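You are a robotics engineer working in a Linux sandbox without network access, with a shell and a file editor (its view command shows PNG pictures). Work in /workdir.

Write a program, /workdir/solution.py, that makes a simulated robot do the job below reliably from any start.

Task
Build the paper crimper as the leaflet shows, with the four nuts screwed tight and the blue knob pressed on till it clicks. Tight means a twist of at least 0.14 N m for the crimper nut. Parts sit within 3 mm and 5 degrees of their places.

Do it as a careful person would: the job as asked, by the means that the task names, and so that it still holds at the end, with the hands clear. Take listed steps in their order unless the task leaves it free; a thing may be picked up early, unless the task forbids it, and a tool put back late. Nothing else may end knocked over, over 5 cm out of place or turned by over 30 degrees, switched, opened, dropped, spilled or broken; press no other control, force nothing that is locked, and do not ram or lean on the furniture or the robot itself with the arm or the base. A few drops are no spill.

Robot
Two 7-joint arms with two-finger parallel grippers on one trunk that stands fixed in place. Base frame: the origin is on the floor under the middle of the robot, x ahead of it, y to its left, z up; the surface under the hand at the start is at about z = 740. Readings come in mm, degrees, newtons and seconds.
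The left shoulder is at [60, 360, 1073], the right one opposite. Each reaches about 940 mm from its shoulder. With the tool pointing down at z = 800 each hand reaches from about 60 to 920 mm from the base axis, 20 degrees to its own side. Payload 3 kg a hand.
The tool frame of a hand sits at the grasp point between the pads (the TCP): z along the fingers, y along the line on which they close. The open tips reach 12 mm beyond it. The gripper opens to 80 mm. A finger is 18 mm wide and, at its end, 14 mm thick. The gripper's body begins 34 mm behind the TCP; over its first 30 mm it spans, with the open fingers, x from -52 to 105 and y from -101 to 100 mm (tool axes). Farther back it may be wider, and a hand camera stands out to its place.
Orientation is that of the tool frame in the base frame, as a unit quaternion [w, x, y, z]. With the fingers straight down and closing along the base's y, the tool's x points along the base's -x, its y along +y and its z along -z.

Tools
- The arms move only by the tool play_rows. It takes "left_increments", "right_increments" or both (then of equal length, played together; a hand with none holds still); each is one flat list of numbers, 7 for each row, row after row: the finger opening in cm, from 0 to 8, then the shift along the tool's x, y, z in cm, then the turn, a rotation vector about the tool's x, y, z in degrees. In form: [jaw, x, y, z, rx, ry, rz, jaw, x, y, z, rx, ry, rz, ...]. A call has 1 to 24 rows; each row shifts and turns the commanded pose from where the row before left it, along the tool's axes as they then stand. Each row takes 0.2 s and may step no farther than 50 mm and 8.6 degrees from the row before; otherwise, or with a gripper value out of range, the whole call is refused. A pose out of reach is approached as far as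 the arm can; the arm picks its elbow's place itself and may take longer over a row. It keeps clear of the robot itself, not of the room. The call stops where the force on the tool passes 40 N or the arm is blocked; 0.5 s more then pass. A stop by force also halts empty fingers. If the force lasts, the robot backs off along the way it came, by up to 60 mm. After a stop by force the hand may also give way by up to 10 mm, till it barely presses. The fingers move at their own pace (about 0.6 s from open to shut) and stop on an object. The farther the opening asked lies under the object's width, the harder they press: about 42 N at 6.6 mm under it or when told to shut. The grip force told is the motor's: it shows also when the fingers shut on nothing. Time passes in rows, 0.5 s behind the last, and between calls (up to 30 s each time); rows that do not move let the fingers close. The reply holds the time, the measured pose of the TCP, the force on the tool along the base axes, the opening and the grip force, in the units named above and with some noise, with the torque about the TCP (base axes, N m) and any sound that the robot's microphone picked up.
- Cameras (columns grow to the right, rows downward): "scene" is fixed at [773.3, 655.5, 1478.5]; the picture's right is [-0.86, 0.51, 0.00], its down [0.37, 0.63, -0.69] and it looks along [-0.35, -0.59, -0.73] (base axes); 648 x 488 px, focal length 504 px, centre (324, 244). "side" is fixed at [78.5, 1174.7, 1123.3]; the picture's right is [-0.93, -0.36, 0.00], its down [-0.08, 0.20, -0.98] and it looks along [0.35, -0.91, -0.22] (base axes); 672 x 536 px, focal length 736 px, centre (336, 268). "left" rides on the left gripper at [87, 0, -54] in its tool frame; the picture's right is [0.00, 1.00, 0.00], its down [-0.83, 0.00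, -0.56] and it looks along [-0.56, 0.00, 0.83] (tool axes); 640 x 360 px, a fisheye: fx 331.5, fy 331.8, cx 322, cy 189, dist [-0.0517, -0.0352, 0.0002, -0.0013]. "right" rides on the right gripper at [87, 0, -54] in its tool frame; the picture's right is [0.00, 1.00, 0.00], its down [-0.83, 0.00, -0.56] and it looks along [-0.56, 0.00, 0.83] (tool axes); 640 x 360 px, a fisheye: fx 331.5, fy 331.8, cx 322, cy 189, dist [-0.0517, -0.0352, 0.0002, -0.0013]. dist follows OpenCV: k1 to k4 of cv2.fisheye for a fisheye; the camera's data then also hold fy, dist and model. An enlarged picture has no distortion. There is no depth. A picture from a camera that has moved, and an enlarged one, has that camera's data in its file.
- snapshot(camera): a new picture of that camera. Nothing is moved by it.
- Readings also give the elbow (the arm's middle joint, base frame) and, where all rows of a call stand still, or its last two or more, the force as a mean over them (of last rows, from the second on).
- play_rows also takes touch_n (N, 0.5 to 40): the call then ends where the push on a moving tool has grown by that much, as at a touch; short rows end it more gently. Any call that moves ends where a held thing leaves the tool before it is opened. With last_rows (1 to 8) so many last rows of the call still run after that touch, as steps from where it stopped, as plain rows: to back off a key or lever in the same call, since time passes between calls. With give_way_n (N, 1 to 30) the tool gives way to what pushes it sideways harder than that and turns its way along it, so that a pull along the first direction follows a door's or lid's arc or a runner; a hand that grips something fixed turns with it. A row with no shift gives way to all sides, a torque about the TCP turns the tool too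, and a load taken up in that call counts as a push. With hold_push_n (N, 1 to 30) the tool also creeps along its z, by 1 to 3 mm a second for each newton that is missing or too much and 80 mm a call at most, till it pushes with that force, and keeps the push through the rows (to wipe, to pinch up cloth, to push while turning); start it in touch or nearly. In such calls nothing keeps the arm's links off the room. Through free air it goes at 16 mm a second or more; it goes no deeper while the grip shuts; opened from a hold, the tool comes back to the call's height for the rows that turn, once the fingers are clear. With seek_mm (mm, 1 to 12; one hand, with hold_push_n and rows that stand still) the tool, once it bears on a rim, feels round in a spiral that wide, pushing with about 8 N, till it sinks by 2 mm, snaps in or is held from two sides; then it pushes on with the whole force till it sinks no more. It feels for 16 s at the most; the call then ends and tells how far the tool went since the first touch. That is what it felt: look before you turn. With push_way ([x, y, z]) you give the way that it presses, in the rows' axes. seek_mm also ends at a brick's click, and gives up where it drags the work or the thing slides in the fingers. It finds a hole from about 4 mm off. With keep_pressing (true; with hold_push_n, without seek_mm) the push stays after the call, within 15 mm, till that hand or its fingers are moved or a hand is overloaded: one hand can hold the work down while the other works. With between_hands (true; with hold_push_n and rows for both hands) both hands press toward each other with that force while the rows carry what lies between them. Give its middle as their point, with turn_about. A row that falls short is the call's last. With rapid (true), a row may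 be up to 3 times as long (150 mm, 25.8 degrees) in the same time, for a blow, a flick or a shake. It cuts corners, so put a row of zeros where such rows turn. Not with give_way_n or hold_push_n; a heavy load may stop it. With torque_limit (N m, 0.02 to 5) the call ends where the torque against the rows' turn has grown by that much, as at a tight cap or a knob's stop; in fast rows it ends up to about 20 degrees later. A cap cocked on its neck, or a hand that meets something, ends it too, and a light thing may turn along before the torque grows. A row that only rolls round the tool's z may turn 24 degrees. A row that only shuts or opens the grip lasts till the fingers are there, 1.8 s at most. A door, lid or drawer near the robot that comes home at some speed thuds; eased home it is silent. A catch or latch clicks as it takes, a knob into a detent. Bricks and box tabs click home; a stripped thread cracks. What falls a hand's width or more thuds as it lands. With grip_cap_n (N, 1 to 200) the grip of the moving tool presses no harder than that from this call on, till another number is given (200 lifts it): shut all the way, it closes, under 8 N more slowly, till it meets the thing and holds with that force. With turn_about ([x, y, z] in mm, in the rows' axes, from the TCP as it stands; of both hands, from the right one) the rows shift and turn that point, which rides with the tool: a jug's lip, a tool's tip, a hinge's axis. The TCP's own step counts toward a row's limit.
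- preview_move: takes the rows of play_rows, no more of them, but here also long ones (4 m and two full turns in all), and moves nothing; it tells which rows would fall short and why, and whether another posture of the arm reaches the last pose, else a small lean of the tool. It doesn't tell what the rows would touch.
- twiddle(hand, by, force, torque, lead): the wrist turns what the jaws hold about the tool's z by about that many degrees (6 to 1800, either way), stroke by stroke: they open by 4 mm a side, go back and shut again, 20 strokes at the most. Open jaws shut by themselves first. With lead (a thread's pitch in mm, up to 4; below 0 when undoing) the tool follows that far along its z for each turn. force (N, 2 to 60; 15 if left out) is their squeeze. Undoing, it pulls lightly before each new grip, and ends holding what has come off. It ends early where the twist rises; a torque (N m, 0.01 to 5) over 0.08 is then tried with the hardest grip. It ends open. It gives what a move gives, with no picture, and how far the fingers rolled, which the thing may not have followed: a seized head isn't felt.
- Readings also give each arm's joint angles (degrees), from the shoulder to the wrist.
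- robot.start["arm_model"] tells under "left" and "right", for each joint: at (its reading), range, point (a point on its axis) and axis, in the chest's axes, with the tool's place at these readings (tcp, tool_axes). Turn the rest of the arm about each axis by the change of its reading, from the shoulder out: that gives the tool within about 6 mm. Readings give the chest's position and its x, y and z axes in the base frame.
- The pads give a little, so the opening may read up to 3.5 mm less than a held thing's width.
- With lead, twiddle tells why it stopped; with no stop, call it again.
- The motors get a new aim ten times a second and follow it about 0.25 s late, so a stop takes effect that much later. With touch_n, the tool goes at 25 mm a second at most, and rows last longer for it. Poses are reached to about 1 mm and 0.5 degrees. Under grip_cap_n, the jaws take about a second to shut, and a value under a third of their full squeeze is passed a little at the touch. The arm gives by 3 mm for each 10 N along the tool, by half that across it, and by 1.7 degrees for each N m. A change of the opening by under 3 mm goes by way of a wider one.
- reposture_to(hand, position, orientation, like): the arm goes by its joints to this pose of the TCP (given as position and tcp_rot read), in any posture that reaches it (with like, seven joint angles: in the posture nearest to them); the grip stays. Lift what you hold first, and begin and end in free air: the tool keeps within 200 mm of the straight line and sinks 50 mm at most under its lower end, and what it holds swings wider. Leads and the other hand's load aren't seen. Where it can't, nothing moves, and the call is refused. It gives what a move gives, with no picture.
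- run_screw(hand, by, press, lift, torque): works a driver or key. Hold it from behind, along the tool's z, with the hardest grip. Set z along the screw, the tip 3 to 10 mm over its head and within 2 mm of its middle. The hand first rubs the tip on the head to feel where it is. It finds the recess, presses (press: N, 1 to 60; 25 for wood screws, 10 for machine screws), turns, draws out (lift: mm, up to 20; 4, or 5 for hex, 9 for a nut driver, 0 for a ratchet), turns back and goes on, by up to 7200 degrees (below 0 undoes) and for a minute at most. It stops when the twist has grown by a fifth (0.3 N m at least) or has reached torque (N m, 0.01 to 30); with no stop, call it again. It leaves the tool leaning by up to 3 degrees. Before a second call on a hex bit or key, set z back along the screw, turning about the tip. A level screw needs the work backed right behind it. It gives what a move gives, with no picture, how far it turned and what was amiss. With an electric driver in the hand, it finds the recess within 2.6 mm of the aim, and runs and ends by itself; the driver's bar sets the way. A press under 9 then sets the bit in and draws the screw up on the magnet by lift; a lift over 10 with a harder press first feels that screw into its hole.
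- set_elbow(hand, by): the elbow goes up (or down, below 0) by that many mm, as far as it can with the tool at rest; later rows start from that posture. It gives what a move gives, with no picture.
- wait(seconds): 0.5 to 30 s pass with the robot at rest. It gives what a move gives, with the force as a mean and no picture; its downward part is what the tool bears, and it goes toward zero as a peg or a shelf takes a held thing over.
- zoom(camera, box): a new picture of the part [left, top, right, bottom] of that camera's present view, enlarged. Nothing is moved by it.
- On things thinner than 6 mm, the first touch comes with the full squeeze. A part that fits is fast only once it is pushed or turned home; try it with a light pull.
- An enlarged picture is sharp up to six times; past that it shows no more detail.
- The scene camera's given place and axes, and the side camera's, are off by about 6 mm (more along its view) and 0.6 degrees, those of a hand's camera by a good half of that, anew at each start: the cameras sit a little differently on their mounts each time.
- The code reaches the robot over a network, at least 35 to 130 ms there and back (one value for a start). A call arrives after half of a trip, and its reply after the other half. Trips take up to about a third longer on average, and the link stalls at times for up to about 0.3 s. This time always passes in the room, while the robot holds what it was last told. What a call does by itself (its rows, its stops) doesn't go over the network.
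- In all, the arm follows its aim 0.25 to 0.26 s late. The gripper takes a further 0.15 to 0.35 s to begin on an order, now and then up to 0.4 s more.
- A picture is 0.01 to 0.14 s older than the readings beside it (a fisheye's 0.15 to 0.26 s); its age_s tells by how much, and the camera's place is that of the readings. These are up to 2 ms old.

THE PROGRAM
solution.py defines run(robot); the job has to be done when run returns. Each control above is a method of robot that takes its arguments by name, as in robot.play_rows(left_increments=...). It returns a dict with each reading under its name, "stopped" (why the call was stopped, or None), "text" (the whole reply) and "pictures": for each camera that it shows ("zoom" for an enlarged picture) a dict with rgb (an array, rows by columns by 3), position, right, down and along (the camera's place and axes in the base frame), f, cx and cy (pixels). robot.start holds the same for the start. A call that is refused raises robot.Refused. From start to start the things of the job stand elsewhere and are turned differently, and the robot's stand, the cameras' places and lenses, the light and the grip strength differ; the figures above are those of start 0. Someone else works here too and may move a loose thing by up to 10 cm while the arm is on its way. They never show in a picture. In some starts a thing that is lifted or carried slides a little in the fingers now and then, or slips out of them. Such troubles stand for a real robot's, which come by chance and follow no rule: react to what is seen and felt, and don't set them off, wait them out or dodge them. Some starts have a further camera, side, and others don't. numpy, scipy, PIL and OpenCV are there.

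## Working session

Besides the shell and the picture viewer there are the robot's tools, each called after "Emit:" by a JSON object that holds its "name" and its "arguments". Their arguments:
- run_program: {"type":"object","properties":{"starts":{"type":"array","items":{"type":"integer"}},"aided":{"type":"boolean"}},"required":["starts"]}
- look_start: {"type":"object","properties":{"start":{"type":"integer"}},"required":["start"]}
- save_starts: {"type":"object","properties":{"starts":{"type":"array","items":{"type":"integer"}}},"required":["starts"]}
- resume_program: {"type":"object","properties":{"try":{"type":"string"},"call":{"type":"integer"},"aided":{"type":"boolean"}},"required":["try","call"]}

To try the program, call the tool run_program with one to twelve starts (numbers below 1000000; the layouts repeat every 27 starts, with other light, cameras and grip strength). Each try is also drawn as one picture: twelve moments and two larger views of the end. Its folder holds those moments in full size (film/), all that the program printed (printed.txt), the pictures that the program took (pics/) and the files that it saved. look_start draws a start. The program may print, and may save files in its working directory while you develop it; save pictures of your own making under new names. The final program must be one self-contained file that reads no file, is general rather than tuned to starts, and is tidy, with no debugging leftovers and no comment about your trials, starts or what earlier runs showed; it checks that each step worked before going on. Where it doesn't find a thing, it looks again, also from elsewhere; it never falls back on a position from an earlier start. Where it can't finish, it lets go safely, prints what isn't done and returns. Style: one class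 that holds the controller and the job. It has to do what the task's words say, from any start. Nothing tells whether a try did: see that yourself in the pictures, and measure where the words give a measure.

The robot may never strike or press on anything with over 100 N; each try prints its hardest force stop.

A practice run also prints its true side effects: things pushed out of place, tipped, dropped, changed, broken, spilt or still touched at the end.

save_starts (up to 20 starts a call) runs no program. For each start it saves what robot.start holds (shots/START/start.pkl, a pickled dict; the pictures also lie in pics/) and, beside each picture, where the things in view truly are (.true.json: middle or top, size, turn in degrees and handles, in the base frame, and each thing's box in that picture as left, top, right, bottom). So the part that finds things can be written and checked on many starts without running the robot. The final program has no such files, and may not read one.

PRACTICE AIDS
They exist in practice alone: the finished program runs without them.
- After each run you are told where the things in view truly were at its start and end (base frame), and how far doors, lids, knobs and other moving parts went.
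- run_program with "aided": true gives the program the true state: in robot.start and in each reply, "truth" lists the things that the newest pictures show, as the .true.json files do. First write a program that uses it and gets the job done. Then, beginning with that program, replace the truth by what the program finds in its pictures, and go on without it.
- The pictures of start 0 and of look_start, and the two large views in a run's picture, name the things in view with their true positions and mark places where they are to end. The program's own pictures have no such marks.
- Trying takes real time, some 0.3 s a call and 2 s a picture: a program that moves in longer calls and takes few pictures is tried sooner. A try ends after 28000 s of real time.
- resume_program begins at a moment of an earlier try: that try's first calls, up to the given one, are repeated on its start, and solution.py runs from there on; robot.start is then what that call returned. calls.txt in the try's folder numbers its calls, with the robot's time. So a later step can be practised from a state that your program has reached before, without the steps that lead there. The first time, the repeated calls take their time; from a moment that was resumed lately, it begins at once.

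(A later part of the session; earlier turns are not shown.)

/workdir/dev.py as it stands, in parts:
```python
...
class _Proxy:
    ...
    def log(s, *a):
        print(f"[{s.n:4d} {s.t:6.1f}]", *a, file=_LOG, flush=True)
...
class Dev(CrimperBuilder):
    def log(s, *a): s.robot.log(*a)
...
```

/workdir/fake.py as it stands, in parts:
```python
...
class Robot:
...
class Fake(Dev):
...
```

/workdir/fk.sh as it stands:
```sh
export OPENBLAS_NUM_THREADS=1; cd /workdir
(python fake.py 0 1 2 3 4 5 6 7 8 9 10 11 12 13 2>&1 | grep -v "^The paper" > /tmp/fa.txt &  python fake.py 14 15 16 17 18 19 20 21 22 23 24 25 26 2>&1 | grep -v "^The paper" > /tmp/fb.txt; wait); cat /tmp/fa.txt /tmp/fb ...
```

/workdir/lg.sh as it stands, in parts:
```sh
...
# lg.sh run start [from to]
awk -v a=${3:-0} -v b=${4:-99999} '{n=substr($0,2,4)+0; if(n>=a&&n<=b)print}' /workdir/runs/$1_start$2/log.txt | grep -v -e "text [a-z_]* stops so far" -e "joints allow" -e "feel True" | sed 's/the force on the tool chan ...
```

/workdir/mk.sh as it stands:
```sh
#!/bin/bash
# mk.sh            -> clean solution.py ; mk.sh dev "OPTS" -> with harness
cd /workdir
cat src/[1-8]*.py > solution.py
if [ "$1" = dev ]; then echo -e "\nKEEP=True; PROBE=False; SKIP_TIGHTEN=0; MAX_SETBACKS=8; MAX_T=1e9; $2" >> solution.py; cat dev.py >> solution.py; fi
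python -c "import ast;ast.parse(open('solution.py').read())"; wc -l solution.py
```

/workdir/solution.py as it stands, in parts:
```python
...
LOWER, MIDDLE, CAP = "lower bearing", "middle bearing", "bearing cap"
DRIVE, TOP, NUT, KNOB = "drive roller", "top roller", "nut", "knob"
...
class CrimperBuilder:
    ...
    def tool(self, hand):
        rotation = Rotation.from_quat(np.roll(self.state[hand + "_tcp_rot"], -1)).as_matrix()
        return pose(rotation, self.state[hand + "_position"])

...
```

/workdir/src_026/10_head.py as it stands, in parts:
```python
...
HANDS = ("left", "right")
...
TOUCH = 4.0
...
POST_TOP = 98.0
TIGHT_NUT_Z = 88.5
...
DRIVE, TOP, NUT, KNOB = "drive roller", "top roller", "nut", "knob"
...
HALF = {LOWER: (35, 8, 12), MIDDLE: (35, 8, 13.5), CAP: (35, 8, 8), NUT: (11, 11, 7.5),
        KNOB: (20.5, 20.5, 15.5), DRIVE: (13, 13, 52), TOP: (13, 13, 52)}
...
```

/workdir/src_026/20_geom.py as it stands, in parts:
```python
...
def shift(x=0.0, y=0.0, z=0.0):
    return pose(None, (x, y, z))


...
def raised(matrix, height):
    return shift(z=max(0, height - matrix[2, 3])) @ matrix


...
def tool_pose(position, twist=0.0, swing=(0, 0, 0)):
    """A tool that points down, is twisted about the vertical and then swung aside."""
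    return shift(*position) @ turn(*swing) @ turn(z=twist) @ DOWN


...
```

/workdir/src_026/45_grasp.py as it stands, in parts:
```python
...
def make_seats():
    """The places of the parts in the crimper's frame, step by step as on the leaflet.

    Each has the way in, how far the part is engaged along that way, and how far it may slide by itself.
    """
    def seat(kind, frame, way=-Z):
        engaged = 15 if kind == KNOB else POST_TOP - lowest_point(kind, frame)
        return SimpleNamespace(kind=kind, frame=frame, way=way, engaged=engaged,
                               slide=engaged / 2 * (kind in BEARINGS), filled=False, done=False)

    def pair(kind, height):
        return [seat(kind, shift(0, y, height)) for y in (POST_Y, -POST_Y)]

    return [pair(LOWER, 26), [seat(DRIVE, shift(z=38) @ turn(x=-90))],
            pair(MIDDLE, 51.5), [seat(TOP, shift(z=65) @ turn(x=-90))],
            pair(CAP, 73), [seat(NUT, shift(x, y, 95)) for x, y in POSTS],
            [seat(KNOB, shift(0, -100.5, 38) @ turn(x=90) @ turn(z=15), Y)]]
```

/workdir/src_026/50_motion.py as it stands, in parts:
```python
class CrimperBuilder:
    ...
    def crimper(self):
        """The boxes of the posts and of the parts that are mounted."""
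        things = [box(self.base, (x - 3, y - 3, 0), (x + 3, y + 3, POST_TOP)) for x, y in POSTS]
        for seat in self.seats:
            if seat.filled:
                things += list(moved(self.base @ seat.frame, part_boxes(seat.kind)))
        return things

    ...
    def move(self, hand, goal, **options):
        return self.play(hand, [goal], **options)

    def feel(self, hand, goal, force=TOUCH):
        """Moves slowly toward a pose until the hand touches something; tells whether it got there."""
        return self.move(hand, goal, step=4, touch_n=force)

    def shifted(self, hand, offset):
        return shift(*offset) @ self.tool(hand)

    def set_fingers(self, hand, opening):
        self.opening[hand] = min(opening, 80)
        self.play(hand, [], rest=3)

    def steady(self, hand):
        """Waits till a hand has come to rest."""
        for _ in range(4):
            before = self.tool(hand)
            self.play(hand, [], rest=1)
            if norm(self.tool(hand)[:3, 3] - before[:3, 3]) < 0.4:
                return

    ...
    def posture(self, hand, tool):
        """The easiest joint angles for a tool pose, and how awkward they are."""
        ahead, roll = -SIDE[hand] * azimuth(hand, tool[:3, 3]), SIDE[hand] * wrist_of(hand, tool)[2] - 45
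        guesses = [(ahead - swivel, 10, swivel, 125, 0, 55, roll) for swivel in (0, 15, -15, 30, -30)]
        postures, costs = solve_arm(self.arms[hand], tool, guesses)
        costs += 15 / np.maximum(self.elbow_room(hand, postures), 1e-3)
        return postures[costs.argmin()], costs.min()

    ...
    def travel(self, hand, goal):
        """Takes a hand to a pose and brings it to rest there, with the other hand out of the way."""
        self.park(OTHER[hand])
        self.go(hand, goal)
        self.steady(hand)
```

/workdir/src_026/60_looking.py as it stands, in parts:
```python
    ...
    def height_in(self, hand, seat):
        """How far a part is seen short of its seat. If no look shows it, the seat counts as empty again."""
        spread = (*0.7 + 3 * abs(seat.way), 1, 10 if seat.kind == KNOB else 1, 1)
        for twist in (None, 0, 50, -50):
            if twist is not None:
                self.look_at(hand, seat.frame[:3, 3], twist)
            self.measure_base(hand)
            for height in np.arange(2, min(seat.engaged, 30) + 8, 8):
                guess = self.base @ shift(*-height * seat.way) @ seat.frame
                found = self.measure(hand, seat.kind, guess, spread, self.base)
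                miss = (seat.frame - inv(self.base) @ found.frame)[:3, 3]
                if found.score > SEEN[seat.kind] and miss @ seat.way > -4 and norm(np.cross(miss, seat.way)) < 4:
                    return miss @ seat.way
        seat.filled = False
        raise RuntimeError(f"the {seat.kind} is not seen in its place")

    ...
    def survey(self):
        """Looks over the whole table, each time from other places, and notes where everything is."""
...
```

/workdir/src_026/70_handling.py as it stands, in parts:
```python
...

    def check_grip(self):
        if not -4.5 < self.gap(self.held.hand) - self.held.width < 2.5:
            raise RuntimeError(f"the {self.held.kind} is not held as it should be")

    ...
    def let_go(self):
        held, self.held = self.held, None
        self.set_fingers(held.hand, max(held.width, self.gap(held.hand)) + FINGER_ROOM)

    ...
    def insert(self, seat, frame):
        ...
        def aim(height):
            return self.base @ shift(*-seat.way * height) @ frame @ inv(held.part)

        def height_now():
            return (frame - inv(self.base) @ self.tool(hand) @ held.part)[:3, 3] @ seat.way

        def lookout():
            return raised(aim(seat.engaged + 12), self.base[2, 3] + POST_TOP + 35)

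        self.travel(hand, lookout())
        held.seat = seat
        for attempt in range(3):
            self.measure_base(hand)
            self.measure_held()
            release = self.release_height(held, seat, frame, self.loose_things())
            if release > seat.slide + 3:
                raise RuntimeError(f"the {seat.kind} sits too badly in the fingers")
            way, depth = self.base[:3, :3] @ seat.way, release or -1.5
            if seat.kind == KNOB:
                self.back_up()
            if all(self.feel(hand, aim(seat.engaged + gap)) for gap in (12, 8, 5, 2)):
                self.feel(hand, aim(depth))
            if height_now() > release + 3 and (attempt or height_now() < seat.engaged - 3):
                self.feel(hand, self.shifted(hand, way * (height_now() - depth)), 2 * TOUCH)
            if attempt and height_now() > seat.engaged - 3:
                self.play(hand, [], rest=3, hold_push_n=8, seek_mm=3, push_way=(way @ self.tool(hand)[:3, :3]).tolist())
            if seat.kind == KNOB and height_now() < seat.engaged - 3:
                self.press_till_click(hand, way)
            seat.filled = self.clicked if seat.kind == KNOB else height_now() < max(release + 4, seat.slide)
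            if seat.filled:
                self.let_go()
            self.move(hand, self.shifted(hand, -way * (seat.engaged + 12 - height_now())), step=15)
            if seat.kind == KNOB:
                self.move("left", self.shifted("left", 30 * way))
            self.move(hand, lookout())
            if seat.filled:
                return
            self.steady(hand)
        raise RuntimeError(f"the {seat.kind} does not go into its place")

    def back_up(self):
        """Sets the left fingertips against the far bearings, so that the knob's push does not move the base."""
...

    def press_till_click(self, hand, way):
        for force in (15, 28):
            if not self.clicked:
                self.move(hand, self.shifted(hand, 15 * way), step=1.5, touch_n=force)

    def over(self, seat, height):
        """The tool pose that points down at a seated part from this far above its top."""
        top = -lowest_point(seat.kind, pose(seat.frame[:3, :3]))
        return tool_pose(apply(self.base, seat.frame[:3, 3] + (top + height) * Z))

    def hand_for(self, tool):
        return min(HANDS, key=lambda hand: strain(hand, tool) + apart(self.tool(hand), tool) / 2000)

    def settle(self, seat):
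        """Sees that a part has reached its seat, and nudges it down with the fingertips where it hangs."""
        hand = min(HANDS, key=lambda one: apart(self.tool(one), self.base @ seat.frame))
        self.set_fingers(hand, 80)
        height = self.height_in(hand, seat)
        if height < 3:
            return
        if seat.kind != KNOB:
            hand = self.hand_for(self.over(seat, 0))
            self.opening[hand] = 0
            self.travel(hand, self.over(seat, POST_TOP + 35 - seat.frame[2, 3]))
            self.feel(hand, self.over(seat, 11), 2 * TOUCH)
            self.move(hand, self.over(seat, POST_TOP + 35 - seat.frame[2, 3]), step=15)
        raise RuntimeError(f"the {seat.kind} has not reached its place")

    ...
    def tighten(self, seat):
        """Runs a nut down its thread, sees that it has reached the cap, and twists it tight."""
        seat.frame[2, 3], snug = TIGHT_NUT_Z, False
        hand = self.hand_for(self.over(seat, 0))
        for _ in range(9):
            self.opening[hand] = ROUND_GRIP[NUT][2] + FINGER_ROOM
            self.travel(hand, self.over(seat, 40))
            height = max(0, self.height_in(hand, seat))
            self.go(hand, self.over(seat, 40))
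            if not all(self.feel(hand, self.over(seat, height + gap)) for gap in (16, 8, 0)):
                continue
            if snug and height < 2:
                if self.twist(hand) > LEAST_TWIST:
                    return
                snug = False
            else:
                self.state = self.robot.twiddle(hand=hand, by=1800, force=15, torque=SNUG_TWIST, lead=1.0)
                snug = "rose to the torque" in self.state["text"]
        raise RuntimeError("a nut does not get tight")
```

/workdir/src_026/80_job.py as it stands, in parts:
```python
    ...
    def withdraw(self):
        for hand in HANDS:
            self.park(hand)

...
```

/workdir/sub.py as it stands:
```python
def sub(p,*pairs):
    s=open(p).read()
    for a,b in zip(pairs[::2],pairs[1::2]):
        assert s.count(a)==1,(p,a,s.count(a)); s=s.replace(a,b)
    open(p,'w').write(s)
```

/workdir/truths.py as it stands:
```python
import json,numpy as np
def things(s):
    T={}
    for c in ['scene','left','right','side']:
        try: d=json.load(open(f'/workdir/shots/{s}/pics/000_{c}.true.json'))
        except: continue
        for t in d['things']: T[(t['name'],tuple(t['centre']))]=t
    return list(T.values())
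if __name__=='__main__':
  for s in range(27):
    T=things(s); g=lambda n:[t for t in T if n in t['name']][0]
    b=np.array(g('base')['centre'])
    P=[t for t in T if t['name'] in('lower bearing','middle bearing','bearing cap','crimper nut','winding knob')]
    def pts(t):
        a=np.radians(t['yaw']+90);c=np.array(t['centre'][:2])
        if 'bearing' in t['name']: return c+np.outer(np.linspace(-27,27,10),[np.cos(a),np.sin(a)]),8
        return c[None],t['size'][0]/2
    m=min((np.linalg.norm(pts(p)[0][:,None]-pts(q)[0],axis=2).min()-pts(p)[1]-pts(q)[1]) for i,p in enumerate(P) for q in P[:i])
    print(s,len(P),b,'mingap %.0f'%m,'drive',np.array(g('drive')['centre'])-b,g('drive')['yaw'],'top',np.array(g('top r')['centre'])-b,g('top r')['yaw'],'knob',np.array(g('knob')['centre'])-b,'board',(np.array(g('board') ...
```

```bash
cd /workdir; for r in 019_start32 020_start58 020_start65 020_start77 022_start116; do echo == $r; grep -n "" runs/$r/log.txt | grep -B12 -A8 "snap" | cut -d: -f2- | sed 's/the force on the tool changed by as muc//; s/  */ /g' | grep -v -e "stops so far" | cut -c1-170 | tail -17; done; tail -8 stress2.py
```

```text
== 019_start32
[ 980 1745.5] measure right base sc 0.70 d [-0. -0.2 -0. ] r [ 0. -0. -0.1] -> [546.4 -79.8 748.9] head 0.1 lean 0.0 | err [ 0.4 0.2 -0.1] tyaw -90.0 ttilt 0
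[ 981 1745.5] measure right knob sc 0.58 d [-0.2 -0.5 0.2] r [0.5 0.1 0.2] -> [ 547.6 -207.7 879.5] head -0.2 lean 90.8 | err [-0.4 -0.7 -0.5] tyaw 0.0 ttilt 90
[ 982 1745.5] measure right knob sc 0.57 d [-0.2 -0.6 0. ] r [0.7 0.1 0.2] -> [ 547.6 -207.9 879.3] head -0.2 lean 91.0 | err [-0.4 -0.9 -0.7] tyaw 0.0 ttilt 90
[ 987 1757.0] stopped: stopped in row 13 (left hand): at [544.8 4.8 796.1] F [ 0. 1.4 -0.6]
[ 988 1762.4] feel True off [ 1.3 -0.5 0.4] rot [-0.1 0. -0.2] F [0.6 0. 0.1]
[ 989 1763.5] feel True off [-0.2 -0.4 0.4] rot [-0.1 -0.1 0.5] F [-0.6 -0.1 -0.6]
[ 990 1764.3] feel True off [0.2 0.6 0.2] rot [-0.1 0. -0.2] F [ 0.2 -0.6 -0.6]
[ 991 1765.2] feel True off [-0.1 -0.3 -0. ] rot [ 0.4 -0. -0.1] F [0.6 0.3 0. ]
[ 992 1766.8] text play_rows heard: snap
[ 992 1766.8] feel True off [-0.1 -2.1 -0.3] rot [ 0. -0.2 -0.2] F [-0.2 -3.7 -0.4]
[ 992 1766.8] let_go gap 39.8 part [ 546.6 -180.9 786.6] head -0.1 lean 90.0 | err [-0.4 -0.9 -0.4] tyaw 0.0 ttilt 90
[ 998 1773.1] measure right knob sc 0.67 d [-0.3 1.6 -0. ] r [-0.1 2.9 -0.3] -> [ 546.4 -180.7 786.9] head -0.1 lean 89.9 | err [-0.6 0.3 -0.1] tyaw 0.0 ttilt 90
[ 998 1773.1] height_in 0.4
[ 998 1773.1] STEP withdraw cpu 158 wall 3045
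[1006 1785.5] measure left base sc 0.50 d [-0. 0.1 0.1] r [-0. 0. -0.] -> [546.4 -79.7 748.8] head 0.1 lean 0.0 | err [ 0.4 0.3 -0.2] tyaw -90.0 ttilt 0
[1008 1788.7] feel True off [ 0.1 -0.4 -1.2] rot [0.1 0. 0.2] F [ 0. 0.8 -0.2]
[1009 1789.8] feel True off [0.1 0.4 0.2] rot [0.1 0.1 0.2] F [1. 0.1 0. ]
== 020_start58
[ 898 1633.1] feel True off [ 0.2 -0.2 -0.3] rot [-0.2 -0.3 -0. ] F [ 0.4 0.9 -0.2]
[ 899 1634.5] feel True off [-0.7 0.9 0.1] rot [ 0.1 0.3 -0. ] F [-0.6 0.8 -0.4]
[ 902 1638.5] picked gap 39.8
[ 907 1645.7] measure right base sc 0.52 d [-0.6 0.3 0.1] r [0. 0. 0.2] -> [546.1 -80.1 748.7] head 0.1 lean 0.0 | err [-0.9 -0.1 -0.3] tyaw -90.0 ttilt 0
[ 908 1645.7] measure right knob sc 0.85 d [0.1 0.1 0.6] r [ 0.5 -0. 0. ] -> [ 546.4 -208.1 880.1] head 179.6 lean 90.6 | err [0.4 0.9 0.1] tyaw 179.0 ttilt 90
[ 913 1656.9] stopped: stopped in row 14 (left hand): at [545.5 3.9 793.6] F [0. 1.5 1.4]
[ 914 1662.4] feel True off [ 0.3 -0. 0.2] rot [-0.1 -0.1 0.2] F [-0.5 -0.1 -0.4]
[ 915 1663.5] feel True off [ 0.7 -0. -0.8] rot [-0. -0.1 -0.3] F [-0.2 -0.1 -1.3]
[ 916 1664.3] feel True off [-0. 0.9 0. ] rot [-0.1 -0.1 0.2] F [ 1.1 -0.7 0. ]
[ 917 1665.1] feel True off [ 0.5 -0.5 -0.2] rot [-0.1 -0.1 0.2] F [ 0.6 0.4 -0.4]
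[ 918 1666.8] text play_rows heard: snap
[ 918 1666.8] feel True off [-0.4 -1.4 -0.2] rot [ 0.2 0.7 -0.4] F [ 0.7 -2.1 -0.8]
[ 918 1666.8] let_go gap 39.8 part [ 545.9 -180.5 786.5] head 179.7 lean 90.2 | err [-0.1 0.5 -0.5] tyaw 180.0 ttilt 90
[ 924 1673.1] measure right base sc 0.49 d [0.2 0.1 0.1] r [0. 0. 0.] -> [546.3 -80. 748.7] head 0.1 lean 0.0 | err [-0.7 -0. -0.3] tyaw -90.0 ttilt 0
[ 925 1673.1] measure right knob sc 0.73 d [-0.6 1.4 0.3] r [ 0.1 -2. -0.5] -> [ 545.9 -181.2 786.9] head -0.5 lean 90.1 | err [-0.1 0.8 -0.1] tyaw 180.0 ttilt 90
[ 925 1673.1] height_in 0.6
[ 925 1673.1] STEP withdraw cpu 113 wall 3526
== 020_start65
[ 876 1550.3] feel True off [ 0.6 0.8 -0.3] rot [-0.1 0.2 0.1] F [0.1 0. 0.6]
[ 877 1551.8] feel True off [ 1. -0.3 0.1] rot [-0.1 -0.3 0.1] F [0. 0.3 0.5]
[ 880 1555.2] picked gap 39.8
[ 886 1564.4] measure right base sc 0.50 d [-0. -0.1 -0. ] r [-0. 0. 0.1] -> [446.9 -79.5 748.8] head -0.3 lean 0.0 | err [-0.1 -0.4 -0.2] tyaw -90.0 ttilt 0
[ 887 1564.4] measure right knob sc 0.76 d [ 0.3 -0.1 0.6] r [ 0.1 -0. -0.3] -> [ 446.5 -206.9 880. ] head 179.4 lean 90.0 | err [ 0.5 0.1 -0. ] tyaw -1.0 ttilt 90
[ 892 1575.0] stopped: stopped in row 13 (left hand): at [447.6 5.1 793.3] F [-0.2 0.3 -0.1]
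[ 893 1580.4] feel True off [ 0.2 -0.3 -0.1] rot [0.1 0.1 0.1] F [ 0.5 -0.4 -0.2]
[ 894 1581.4] feel True off [-0. -0.4 -0.1] rot [0. 0.1 0.2] F [0. 0.1 0.5]
[ 895 1582.3] feel True off [-0.2 0.7 -0.1] rot [ 0.1 0.1 -0.4] F [-0.5 0.2 -0.3]
[ 896 1583.1] feel True off [ 0.5 0.6 -0.5] rot [-0. 0.1 0.2] F [ 0. -0.1 0. ]
[ 897 1584.7] text play_rows heard: snap
[ 897 1584.7] feel True off [ 0.5 -1.4 -0.2] rot [ 0.1 -0.3 -0. ] F [-0.2 -1.5 0.1]
[ 897 1584.7] let_go gap 39.8 part [ 446.9 -179.8 786.6] head 179.7 lean 90.1 | err [ 0.9 0.2 -0.4] tyaw 0.0 ttilt 90
[ 903 1590.5] measure right base sc 0.53 d [-0.4 0. 0. ] r [-0. 0. 0.1] -> [446.6 -79.4 748.8] head -0.3 lean 0.0 | err [-0.4 -0.4 -0.2] tyaw -90.0 ttilt 0
[ 904 1590.5] measure right knob sc 0.73 d [ 0.4 1.4 -0. ] r [-0. -0. -0.1] -> [ 446.5 -180.5 786.8] head -0.3 lean 90.0 | err [-0.5 0.5 -0.2] tyaw 0.0 ttilt 90
[ 904 1590.5] height_in 0.6
[ 904 1590.5] STEP withdraw cpu 118 wall 3197
== 020_start77
[ 946 1572.9] feel True off [-0. 0.7 -0.5] rot [0. 0.2 0.3] F [ 0.3 -0.1 1.2]
[ 947 1574.3] feel True off [-0.2 0.5 0.5] rot [-0.2 -0.3 -0.2] F [-0.2 0.1 0.4]
[ 950 1577.5] picked gap 40.2
[ 956 1586.0] measure right base sc 0.52 d [-0.4 0.1 0.1] r [ 0. -0. 0.] -> [ 596. -128.9 749. ] head 0.5 lean 0.0 | err [-0. 0.1 0. ] tyaw -90.0 ttilt 0
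[ 957 1586.0] measure right knob sc 0.82 d [ 0.1 0.6 -0.1] r [ 0.5 -0. -0.2] -> [ 597.7 -256.6 879.6] head -179.9 lean 90.6 | err [-0.3 0.4 -0.4] tyaw 0.0 ttilt 90
[ 962 1596.4] stopped: stopped in row 14 (left hand): at [595.3 -44.6 795. ] F [-0.3 1.2 0.1]
[ 963 1601.8] feel True off [ 0.7 -0.1 0.2] rot [-0.1 -0.1 -0.1] F [-0.3 0.1 -1. ]
[ 964 1602.7] feel True off [ 0.1 -0.1 0.1] rot [-0.1 -0.1 -0.1] F [-0.1 0.2 -0.9]
[ 965 1603.5] feel True off [-0.1 -0.4 -0.1] rot [-0.1 -0.1 -0.1] F [ 0.9 -0.2 0.9]
[ 966 1604.3] feel True off [0.3 0.8 0.4] rot [-0.2 0. -0. ] F [ 0.2 -1.1 -1.2]
[ 967 1606.0] text play_rows heard: snap
[ 967 1606.0] feel True off [-0.7 -1.3 0.1] rot [0.1 0.1 0.4] F [ 1.1 -2.8 -0.5]
[ 967 1606.0] let_go gap 39.9 part [ 596. -229.2 787. ] head -179.2 lean 90.1 | err [ 0. -0.2 -0. ] tyaw 0.0 ttilt 90
[ 973 1611.8] measure right base sc 0.49 d [-0.2 0.1 0.2] r [ 0. -0. 0.] -> [ 595.8 -128.8 749.1] head 0.5 lean 0.0 | err [-0.2 0.2 0.1] tyaw -90.0 ttilt 0
[ 974 1611.8] measure right knob sc 0.68 d [-0.5 1.3 0.2] r [ 0.1 -10.6 -0. ] -> [ 596.2 -230. 787.1] head 0.5 lean 90.0 | err [0.2 0. 0.1] tyaw 0.0 ttilt 90
[ 974 1611.8] height_in 0.7
[ 974 1611.8] STEP withdraw cpu 120 wall 3532
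== 022_start116
[ 873 1442.0] feel True off [1.2 1. 0.8] rot [ 0.1 -0.1 -0.2] F [ 0. -0.4 0.4]
[ 874 1443.6] feel True off [-0.6 -0.8 -0.7] rot [ 0.1 -0.1 -0.1] F [-0.1 -1.1 -0.2]
[ 877 1447.2] picked gap 40.3
[ 882 1454.0] measure right base sc 0.52 d [-0.6 0.8 0. ] r [-0. 0. 0.] -> [646.5 -29. 748.6] head 0.2 lean 0.0 | err [-0.5 1. -0.4] tyaw -90.0 ttilt 0
[ 883 1454.0] measure right knob sc 0.77 d [ 0.1 -0.5 0.6] r [ 0.7 -0. -0.3] -> [ 648.3 -158.3 878.1] head 179.4 lean 90.5 | err [0.3 0.7 0.1] tyaw -1.0 ttilt 91
[ 887 1462.9] stopped: stopped in row 15 (left hand): at [645.4 54.4 794.6] F [0.3 0.5 0.5]
[ 888 1468.0] feel True off [ 0.8 -0.8 0.5] rot [-0.2 0.2 -0.2] F [-0.3 -0.4 -0.2]
[ 889 1469.0] feel True off [ 0.3 -0.2 -0.3] rot [ 0.3 -0.1 0.5] F [ 1.2 0.1 -0.8]
[ 890 1469.7] feel True off [-0.4 -0. 0.4] rot [-0.4 -0.2 -0.3] F [ 0.1 1.3 -0.7]
[ 891 1470.5] feel True off [-0.1 0.6 0.1] rot [-0.2 0.2 -0.2] F [-0.5 -0.3 0.2]
[ 892 1472.0] text play_rows heard: snap
[ 892 1472.0] feel True off [ 0.6 -1.6 -0.3] rot [ 0. -0.1 0.3] F [ 0.1 -2.3 -1.4]
[ 892 1472.0] let_go gap 40.2 part [ 647.3 -129.6 786.3] head -179.5 lean 90.0 | err [ 0.3 0.4 -0.7] tyaw 0.0 ttilt 90
[ 898 1477.9] measure right base sc 0.53 d [-0.1 -0.6 0. ] r [-0. 0. 0.] -> [646.5 -29.6 748.6] head 0.2 lean 0.0 | err [-0.5 0.4 -0.4] tyaw -90.0 ttilt 0
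[ 899 1477.9] measure right knob sc 0.74 d [0.3 1.2 0. ] r [-0.1 0.4 0. ] -> [ 647.1 -130.9 786.6] head 0.2 lean 89.9 | err [-0.9 0.1 -0.4] tyaw 0.0 ttilt 90
[ 899 1477.9] height_in 0.8
[ 899 1477.9] STEP withdraw cpu 44 wall 4147
        super().survey()

def run(robot):
    d = Stress(_Proxy(robot))
    try: d.build()
    except KeyboardInterrupt: print("dev stop")
    except Exception:
        d.log(_tb.format_exc()); print(_tb.format_exc()[-600:])
```

```bash
cd /workdir; python - <<'E'
from sub import sub
sub('src/70_handling.py',
'''    def check_grip(self):
        if not -4.5 < self.gap(self.held.hand) - self.held.width < 2.5:
''','''    def grips_well(self):
        return -4.5 < self.gap(self.held.hand) - self.held.width < 2.5

    def check_grip(self):
        if not self.grips_well():
''',
'''        def lookout():
            return raised(aim(seat.engaged + 12), self.base[2, 3] + POST_TOP + 35)

        self.travel(hand, lookout())
''','''        def advance(goal, force=TOUCH):
            return self.grips_well() and self.feel(hand, goal, force)

        self.travel(hand, self.lookout(aim(seat.engaged + 12)))
''',
'''            if all(self.feel(hand, aim(seat.engaged + gap)) for gap in (12, 8, 5, 2)):
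                self.feel(hand, aim(depth))
''','''            if all(advance(aim(seat.engaged + gap)) for gap in (12, 8, 5, 2)):
                advance(aim(depth))
''',
'''                self.feel(hand, self.shifted(hand, way * (height_now() - depth)), 2 * TOUCH)
            if attempt and height_now() > seat.engaged - 3:
''','''                advance(self.shifted(hand, way * (height_now() - depth)), 2 * TOUCH)
            if attempt and height_now() > seat.engaged - 3 and self.grips_well():
''',
'''            if seat.kind == KNOB and height_now() < seat.engaged - 3:
                self.press_till_click(hand, way)
            seat.filled = self.clicked if seat.kind == KNOB else height_now() < max(release + 4, seat.slide)
            if seat.filled:
                self.let_go()
            self.move(hand, self.shifted(hand, -way * (seat.engaged + 12 - height_now())), step=15)
            if seat.kind == KNOB:
                self.move("left", self.shifted("left", 30 * way))
            self.move(hand, lookout())
            if seat.filled:
                return
            self.steady(hand)
        raise RuntimeError(f"the {seat.kind} does not go into its place")
''','''            seat.filled = height_now() < (seat.engaged / 2 if seat.kind == KNOB else max(release + 4, seat.slide))
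            if seat.filled and seat.kind == KNOB and self.grips_well():
                self.press_till_click()
            # Fingers that have lost their part may have shut on the crimper. A look will tell where the part went.
            seat.filled |= not self.grips_well()
            if seat.filled:
                self.let_go()
            self.move(hand, self.shifted(hand, -way * max(0, seat.engaged + 12 - height_now())), step=15)
            if seat.kind == KNOB:
                self.move("left", self.shifted("left", 30 * way))
            self.move(hand, self.lookout(aim(seat.engaged + 12)))
            if seat.filled:
                return
            self.steady(hand)
        raise RuntimeError(f"the {seat.kind} does not go into its place")

    def lookout(self, tool):
        """A tool pose raised well above the posts, from where the camera sees the base."""
        return raised(tool, self.base[2, 3] + POST_TOP + 35)
''',
'''    def press_till_click(self, hand, way):
        for force in (15, 28):
            if not self.clicked:
                self.move(hand, self.shifted(hand, 15 * way), step=1.5, touch_n=force)
''','''    def press_till_click(self):
        """Presses the knob on with the right hand, and then harder, unless the fingers have slipped."""
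        gap = self.gap("right")
        for force in (15, 28):
            if not self.clicked and abs(self.gap("right") - gap) < 3:
                self.move("right", self.shifted("right", 15 * self.base[:3, 1]), step=1.5, touch_n=force)

    def push_knob_home(self, seat, height):
        """Presses a knob that sits this far short of its seat on with the shut fingertips."""
        def behind(distance):
            face = seat.frame[:3, 3] - (HALF[KNOB][2] + height) * Y
            return self.base @ tool_pose(face - distance * Y, -90, (45, 0, 0))

        self.set_fingers("right", 0)
        self.travel("right", behind(30))
        self.back_up()
        self.feel("right", behind(10))
        self.press_till_click()
        self.move("right", behind(30), step=15)
        self.move("left", self.shifted("left", 30 * self.base[:3, 1]))
        self.move("right", self.lookout(behind(30)))
''',
'''        if height < 3:
            return
        if seat.kind != KNOB:
            hand = self.hand_for(self.over(seat, 0))
            self.opening[hand] = 0
            self.travel(hand, self.over(seat, POST_TOP + 35 - seat.frame[2, 3]))
            self.feel(hand, self.over(seat, 11), 2 * TOUCH)
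            self.move(hand, self.over(seat, POST_TOP + 35 - seat.frame[2, 3]), step=15)
''','''        if height < 3 and (self.clicked or seat.kind != KNOB):
            return
        if seat.kind == KNOB:
            self.push_knob_home(seat, height)
        else:
            hand = self.hand_for(self.over(seat, 0))
            self.opening[hand] = 0
            self.travel(hand, self.over(seat, POST_TOP + 35 - seat.frame[2, 3]))
            self.feel(hand, self.over(seat, 11), 2 * TOUCH)
            self.move(hand, self.over(seat, POST_TOP + 35 - seat.frame[2, 3]), step=15)
''')
E
sed -n '/def insert/,/def twist/p' src/70_handling.py; awk 'length>120' src/*.py
```

```text
    def insert(self, seat, frame):
        """Brings the held part into its seat, where it is to have this pose in the crimper's frame."""
        held, hand = self.held, self.held.hand

        def aim(height):
            return self.base @ shift(*-seat.way * height) @ frame @ inv(held.part)

        def height_now():
            return (frame - inv(self.base) @ self.tool(hand) @ held.part)[:3, 3] @ seat.way

        def advance(goal, force=TOUCH):
            return self.grips_well() and self.feel(hand, goal, force)

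        self.travel(hand, self.lookout(aim(seat.engaged + 12)))
        held.seat = seat
        for attempt in range(3):
            self.measure_base(hand)
            self.measure_held()
            release = self.release_height(held, seat, frame, self.loose_things())
            if release > seat.slide + 3:
                raise RuntimeError(f"the {seat.kind} sits too badly in the fingers")
            way, depth = self.base[:3, :3] @ seat.way, release or -1.5
            if seat.kind == KNOB:
                self.back_up()
            if all(advance(aim(seat.engaged + gap)) for gap in (12, 8, 5, 2)):
                advance(aim(depth))
            if height_now() > release + 3 and (attempt or height_now() < seat.engaged - 3):
                advance(self.shifted(hand, way * (height_now() - depth)), 2 * TOUCH)
            if attempt and height_now() > seat.engaged - 3 and self.grips_well():
                self.play(hand, [], rest=3, hold_push_n=8, seek_mm=3, push_way=(way @ self.tool(hand)[:3, :3]).tolist())
            seat.filled = height_now() < (seat.engaged / 2 if seat.kind == KNOB else max(release + 4, seat.slide))
            if seat.filled and seat.kind == KNOB and self.grips_well():
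                self.press_till_click()
            # Fingers that have lost their part may have shut on the crimper. A look will tell where the part went.
            seat.filled |= not self.grips_well()
            if seat.filled:
                self.let_go()
            self.move(hand, self.shifted(hand, -way * max(0, seat.engaged + 12 - height_now())), step=15)
            if seat.kind == KNOB:
                self.move("left", self.shifted("left", 30 * way))
            self.move(hand, self.lookout(aim(seat.engaged + 12)))
            if seat.filled:
                return
            self.steady(hand)
        raise RuntimeError(f"the {seat.kind} does not go into its place")

    def lookout(self, tool):
        """A tool pose raised well above the posts, from where the camera sees the base."""
        return raised(tool, self.base[2, 3] + POST_TOP + 35)

    def back_up(self):
        """Sets the left fingertips against the far bearings, so that the knob's push does not move the base."""
        def against(distance):
            return self.base @ tool_pose((0, POST_Y + distance, 46), 90, (-60, 0, 0))

        self.opening["left"], self.clicked = 24, False
        self.go("left", against(45))
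        self.move("left", against(15), step=2, touch_n=3)

    def press_till_click(self):
        """Presses the knob on with the right hand, and then harder, unless the fingers have slipped."""
        gap = self.gap("right")
        for force in (15, 28):
            if not self.clicked and abs(self.gap("right") - gap) < 3:
                self.move("right", self.shifted("right", 15 * self.base[:3, 1]), step=1.5, touch_n=force)

    def push_knob_home(self, seat, height):
        """Presses a knob that sits this far short of its seat on with the shut fingertips."""
        def behind(distance):
            face = seat.frame[:3, 3] - (HALF[KNOB][2] + height) * Y
            return self.base @ tool_pose(face - distance * Y, -90, (45, 0, 0))

        self.set_fingers("right", 0)
        self.travel("right", behind(30))
        self.back_up()
        self.feel("right", behind(10))
        self.press_till_click()
        self.move("right", behind(30), step=15)
        self.move("left", self.shifted("left", 30 * self.base[:3, 1]))
        self.move("right", self.lookout(behind(30)))

    def over(self, seat, height):
        """The tool pose that points down at a seated part from this far above its top."""
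        top = -lowest_point(seat.kind, pose(seat.frame[:3, :3]))
        return tool_pose(apply(self.base, seat.frame[:3, 3] + (top + height) * Z))

    def hand_for(self, tool):
        return min(HANDS, key=lambda hand: strain(hand, tool) + apart(self.tool(hand), tool) / 2000)

    def settle(self, seat):
        """Sees that a part has reached its seat, and nudges it down with the fingertips where it hangs."""
        hand = min(HANDS, key=lambda one: apart(self.tool(one), self.base @ seat.frame))
        self.set_fingers(hand, 80)
        height = self.height_in(hand, seat)
        if height < 3 and (self.clicked or seat.kind != KNOB):
            return
        if seat.kind == KNOB:
            self.push_knob_home(seat, height)
        else:
            hand = self.hand_for(self.over(seat, 0))
            self.opening[hand] = 0
            self.travel(hand, self.over(seat, POST_TOP + 35 - seat.frame[2, 3]))
            self.feel(hand, self.over(seat, 11), 2 * TOUCH)
            self.move(hand, self.over(seat, POST_TOP + 35 - seat.frame[2, 3]), step=15)
        raise RuntimeError(f"the {seat.kind} has not reached its place")

    def twist(self, hand):
```

```bash
cd /workdir; grep -l "nut is not seen" runs/*/log.txt | head; python - <<'E'
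from sub import sub
sub('src/45_grasp.py',
'''    Each has the way in, how far the part is engaged along that way, and how far it may slide by itself.
''','''    Each has the way in, how far the part is engaged along that way, and how far it may slide by itself.
    A part is set down at the entry; a nut's frame sinks from there as it is screwed on.
''',
'''        return SimpleNamespace(kind=kind, frame=frame, way=way, engaged=engaged,
''','''        return SimpleNamespace(kind=kind, frame=frame, entry=frame, way=way, engaged=engaged,
''')
sub('src/60_looking.py','''        seat.filled = False
''','''        seat.filled, seat.frame = False, seat.entry
''')
sub('src/70_handling.py','''        seat.frame[2, 3], snug = TIGHT_NUT_Z, False
''','''        seat.frame, snug = shift(*seat.entry[:2, 3], TIGHT_NUT_Z), False
''')
E
cat > t_push.py <<'E'
from fake import *
import fake
fake._LOG=open('/dev/null','w')
for n in range(27):
  out=[]
  for h in (2,12):
    d=Fake(fake._Proxy(Robot(n))); d.n=n; d.spots=0; d.survey(); d.level={h:749 for h in HANDS}
    for s in d.seats:
        s.filled=s.done=True
        if s.kind==NUT: s.frame=shift(*s.frame[:2,3],TIGHT_NUT_Z)
    try: d.push_knob_home(d.seats[-1],h); d.withdraw(); out.append(('ok',d.robot.r.short,d.robot.r.worst[0],round(d.posture('right',d.base@tool_pose((0,-150,38),-90,(45,0,0)))[1],2)))
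    except RuntimeError as e: out.append(str(e))
  print(n,d.base[:2,3],out)
E
python t_push.py
```

```text
0 [548. -80.] [('ok', 0, 195, np.float64(0.26)), ('ok', 0, 195, np.float64(0.26))]
1 [548.  20.] [('ok', 0, 113, np.float64(0.29)), ('ok', 0, 113, np.float64(0.29))]
2 [498. -30.] [('ok', 0, 150, np.float64(0.31)), ('ok', 0, 150, np.float64(0.31))]
3 [448. -30.] [('ok', 0, 140, np.float64(0.35)), ('ok', 0, 140, np.float64(0.35))]
4 [548. -80.] [('ok', 0, 196, np.float64(0.26)), ('ok', 0, 196, np.float64(0.26))]
5 [548. -80.] [('ok', 0, 200, np.float64(0.26)), ('ok', 0, 199, np.float64(0.26))]
6 [ 598. -180.] [('ok', 0, 278, np.float64(0.22)), ('ok', 0, 275, np.float64(0.22))]
7 [448. -30.] [('ok', 0, 155, np.float64(0.35)), ('ok', 0, 155, np.float64(0.35))]
8 [648. -30.] [('ok', 0, 149, np.float64(0.25)), ('ok', 0, 149, np.float64(0.25))]
9 [ 498. -180.] [('ok', 0, 282, np.float64(0.27)), ('ok', 0, 278, np.float64(0.27))]
10 [448. -30.] [('ok', 0, 128, np.float64(0.35)), ('ok', 0, 128, np.float64(0.35))]
11 [448. -80.] [('ok', 0, 202, np.float64(0.34)), ('ok', 0, 201, np.float64(0.34))]
12 [448. -30.] [('ok', 0, 158, np.float64(0.35)), ('ok', 0, 157, np.float64(0.35))]
13 [448. -30.] [('ok', 0, 127, np.float64(0.35)), ('ok', 0, 127, np.float64(0.35))]
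14 [448. -30.] [('ok', 0, 156, np.float64(0.35)), ('ok', 0, 156, np.float64(0.35))]
15 [448. -30.] [('ok', 0, 154, np.float64(0.35)), ('ok', 0, 154, np.float64(0.35))]
16 [448. -30.] [('ok', 0, 148, np.float64(0.35)), ('ok', 0, 147, np.float64(0.35))]
17 [598. -30.] [('ok', 0, 140, np.float64(0.26)), ('ok', 0, 139, np.float64(0.26))]
18 [498. -30.] [('ok', 0, 142, np.float64(0.31)), ('ok', 0, 142, np.float64(0.31))]
19 [ 548. -180.] [('ok', 0, 279, np.float64(0.24)), ('ok', 0, 276, np.float64(0.24))]
20 [498. -80.] [('ok', 0, 199, np.float64(0.3)), ('ok', 0, 199, np.float64(0.3))]
21 [448. -80.] [('ok', 0, 194, np.float64(0.34)), ('ok', 0, 194, np.float64(0.34))]
22 [ 498. -130.] [('ok', 0, 246, np.float64(0.28)), ('ok', 0, 246, np.float64(0.28))]
23 [ 598. -130.] [('ok', 0, 242, np.float64(0.23)), ('ok', 0, 241, np.float64(0.23))]
24 [ 498. -130.] [('ok', 0, 247, np.float64(0.28)), ('ok', 0, 247, np.float64(0.28))]
25 [ 598. -130.] [('ok', 0, 244, np.float64(0.23)), ('ok', 0, 243, np.float64(0.23))]
26 [ 498. -130.] [('ok', 0, 248, np.float64(0.28)), ('ok', 0, 247, np.float64(0.28))]
```

```bash
cd /workdir; cat > stress3.py <<'E'

PLANS = {0: {KNOB: ["drop3", "part6.5"]}, 1: {KNOB: ["drop4", "offz5"]}, 2: {KNOB: ["offz3", "offz8"]}, 3: {KNOB: ["offx4", "offx-7", "part4.5"]},
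         6: {KNOB: ["deaf"], TOP: ["drop3"]}, 8: {KNOB: ["slip9"], MIDDLE: ["drop3"]}, 9: {KNOB: ["slip11"], CAP: ["drop4"]},
         17: {NUT: ["aside"], KNOB: ["offz5"]}, 19: {KNOB: ["force5", "force8"]}, 22: {KNOB: ["shut"], LOWER: ["drop4"]},
         23: {NUT: ["aside"], KNOB: ["force4"]}, 11: {KNOB: ["force7", "slip7"], DRIVE: ["drop4"]}}
class Stress(Dev):
    fault, count, deaf, fake_lost = "", 0, False, False
    def measure_held(s):
        super().measure_held()
        q = s.plan.get(s.held.kind, []); s.fault, s.count, s.fake_lost = (q.pop(0) if q else ""), 0, False
        f, T = s.fault, s.tool(s.held.hand)
        if f: s.log("FAULT", s.held.kind, f)
        d = (0, 0, float(f[4:])) if f.startswith("offz") else (float(f[4:]), 0, 0) if f.startswith("offx") else (0, 0, float(f[5:])) if f.startswith("force") else None
        if d: s.held.part = inv(T) @ shift(*d) @ T @ s.held.part
    def grips_well(s): return super().grips_well() and not s.fake_lost
    def let_go(s): super().let_go(); s.fake_lost, s.fault = False, ""
    def play(s, *a, **k):
        r = super().play(*a, **k)
        if s.deaf and s.clicked: s.clicked, s.deaf = False, False; s.log("DEAF")
        return r
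    def press_till_click(s):
        super().press_till_click(); s.log("  pressed", s.clicked, s.tool("right")[:3, 3] - s.base[:3, 3], "gap", s.gap("right"), "left", s.tool("left")[:3, 3] - s.base[:3, 3])
    def feel(s, hand, goal, force=TOUCH):
        if s.held is None or not s.held.seat or not s.fault: return super().feel(hand, goal, force)
        s.count += 1; f = s.fault
        if s.count == 5 and f[:4] in ("part", "slip"):
            goal = shift(0, -float(f[4:]) - 1.5, 0) @ goal; r = super().feel(hand, goal, force); s.fake_lost = True; return r
        if s.count == 5 and f == "deaf": s.deaf = True
        r = super().feel(hand, goal, force)
        if f in (f"drop{s.count}", "shut" * (s.count == 4), "aside" * (s.count == 2)):
            T = s.tool(hand)
            if f == "aside": s.move(hand, shift(np.sign(T[0, 3] - s.base[0, 3]) * 45, 0, 0) @ T); s.move(hand, s.shifted(hand, -50 * Z))
            s.set_fingers(hand, s.held.width + 9)
            if f == "aside": s.move(hand, s.shifted(hand, 50 * Z)); s.move(hand, T)
            s.set_fingers(hand, 0); s.log("  DROPPED gap", s.gap(hand))
            if f == "shut":
                super().feel(hand, s.shifted(hand, 18 * Y)); s.press_till_click()
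        if f.startswith("force") and s.count == 5:
            super().feel(hand, s.shifted(hand, 12 * Y), 8); s.press_till_click()
        return r
    def build(s):
        s.plan = PLANS[LAYOUT(s.robot.start)]; s.log("PLAN", s.plan)
        s.steps[5][:] = s.steps[5][:1 if NUT in s.plan else 0]; s.seats = [x for st in s.steps for x in st]
        super().build()

def LAYOUT(start):
    nuts = np.array([t["centre"][:2] for t in start["truth"] if t["name"] in ("winding knob", "bearing cap")])
    return min(KEYS, key=lambda n: sum(norm(nuts - p, axis=1).min() for p in KEYS[n]))

def run(robot):
    d = Stress(_Proxy(robot))
    try: d.build()
    except KeyboardInterrupt: print("dev stop")
    except Exception:
        d.log(_tb.format_exc()); print(_tb.format_exc()[-600:])
    print("setbacks", getattr(d, "setbacks", 0), "left over", d.plan)
E
./mk.sh dev "MAX_SETBACKS=12"; python - <<'E' >> solution.py
from truths import things
print("KEYS =",{n:[t['centre'][:2] for t in things(n) if t['name'] in ("winding knob","bearing cap")] for n in (0,1,2,3,6,8,9,17,19,22,23,11)})
E
cat stress3.py >> solution.py; python -c "import ast;ast.parse(open('solution.py').read())"; grep "^KEYS" solution.py | cut -c1-300; bash fk.sh | awk '{print $1,$3,$5}' | tr '\n' ';'
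```

```text
1735 solution.py
KEYS = {0: [[427.0, 81.0], [727.0, 335.0], [637.0, -202.0]], 1: [[416.0, 211.0], [644.0, 467.0], [638.0, -61.0]], 2: [[370.0, 218.0], [450.0, 177.0], [415.0, -72.0]], 3: [[444.0, 413.0], [456.0, 206.0], [568.0, -108.0]], 6: [[705.0, -73.0], [508.0, -10.0], [485.0, -250.0]], 8: [[515.0, 215.0], [785.
0 0 13;1 0 13;2 0 13;3 0 13;4 0 13;5 0 13;6 0 13;7 0 13;8 0 13;9 0 13;10 0 13;11 0 13;12 0 13;13 0 13;14 0 13;15 0 13;16 0 13;17 0 13;18 0 13;19 0 13;20 0 13;21 0 13;22 0 13;23 0 13;24 0 13;25 0 13;26 0 13;
```

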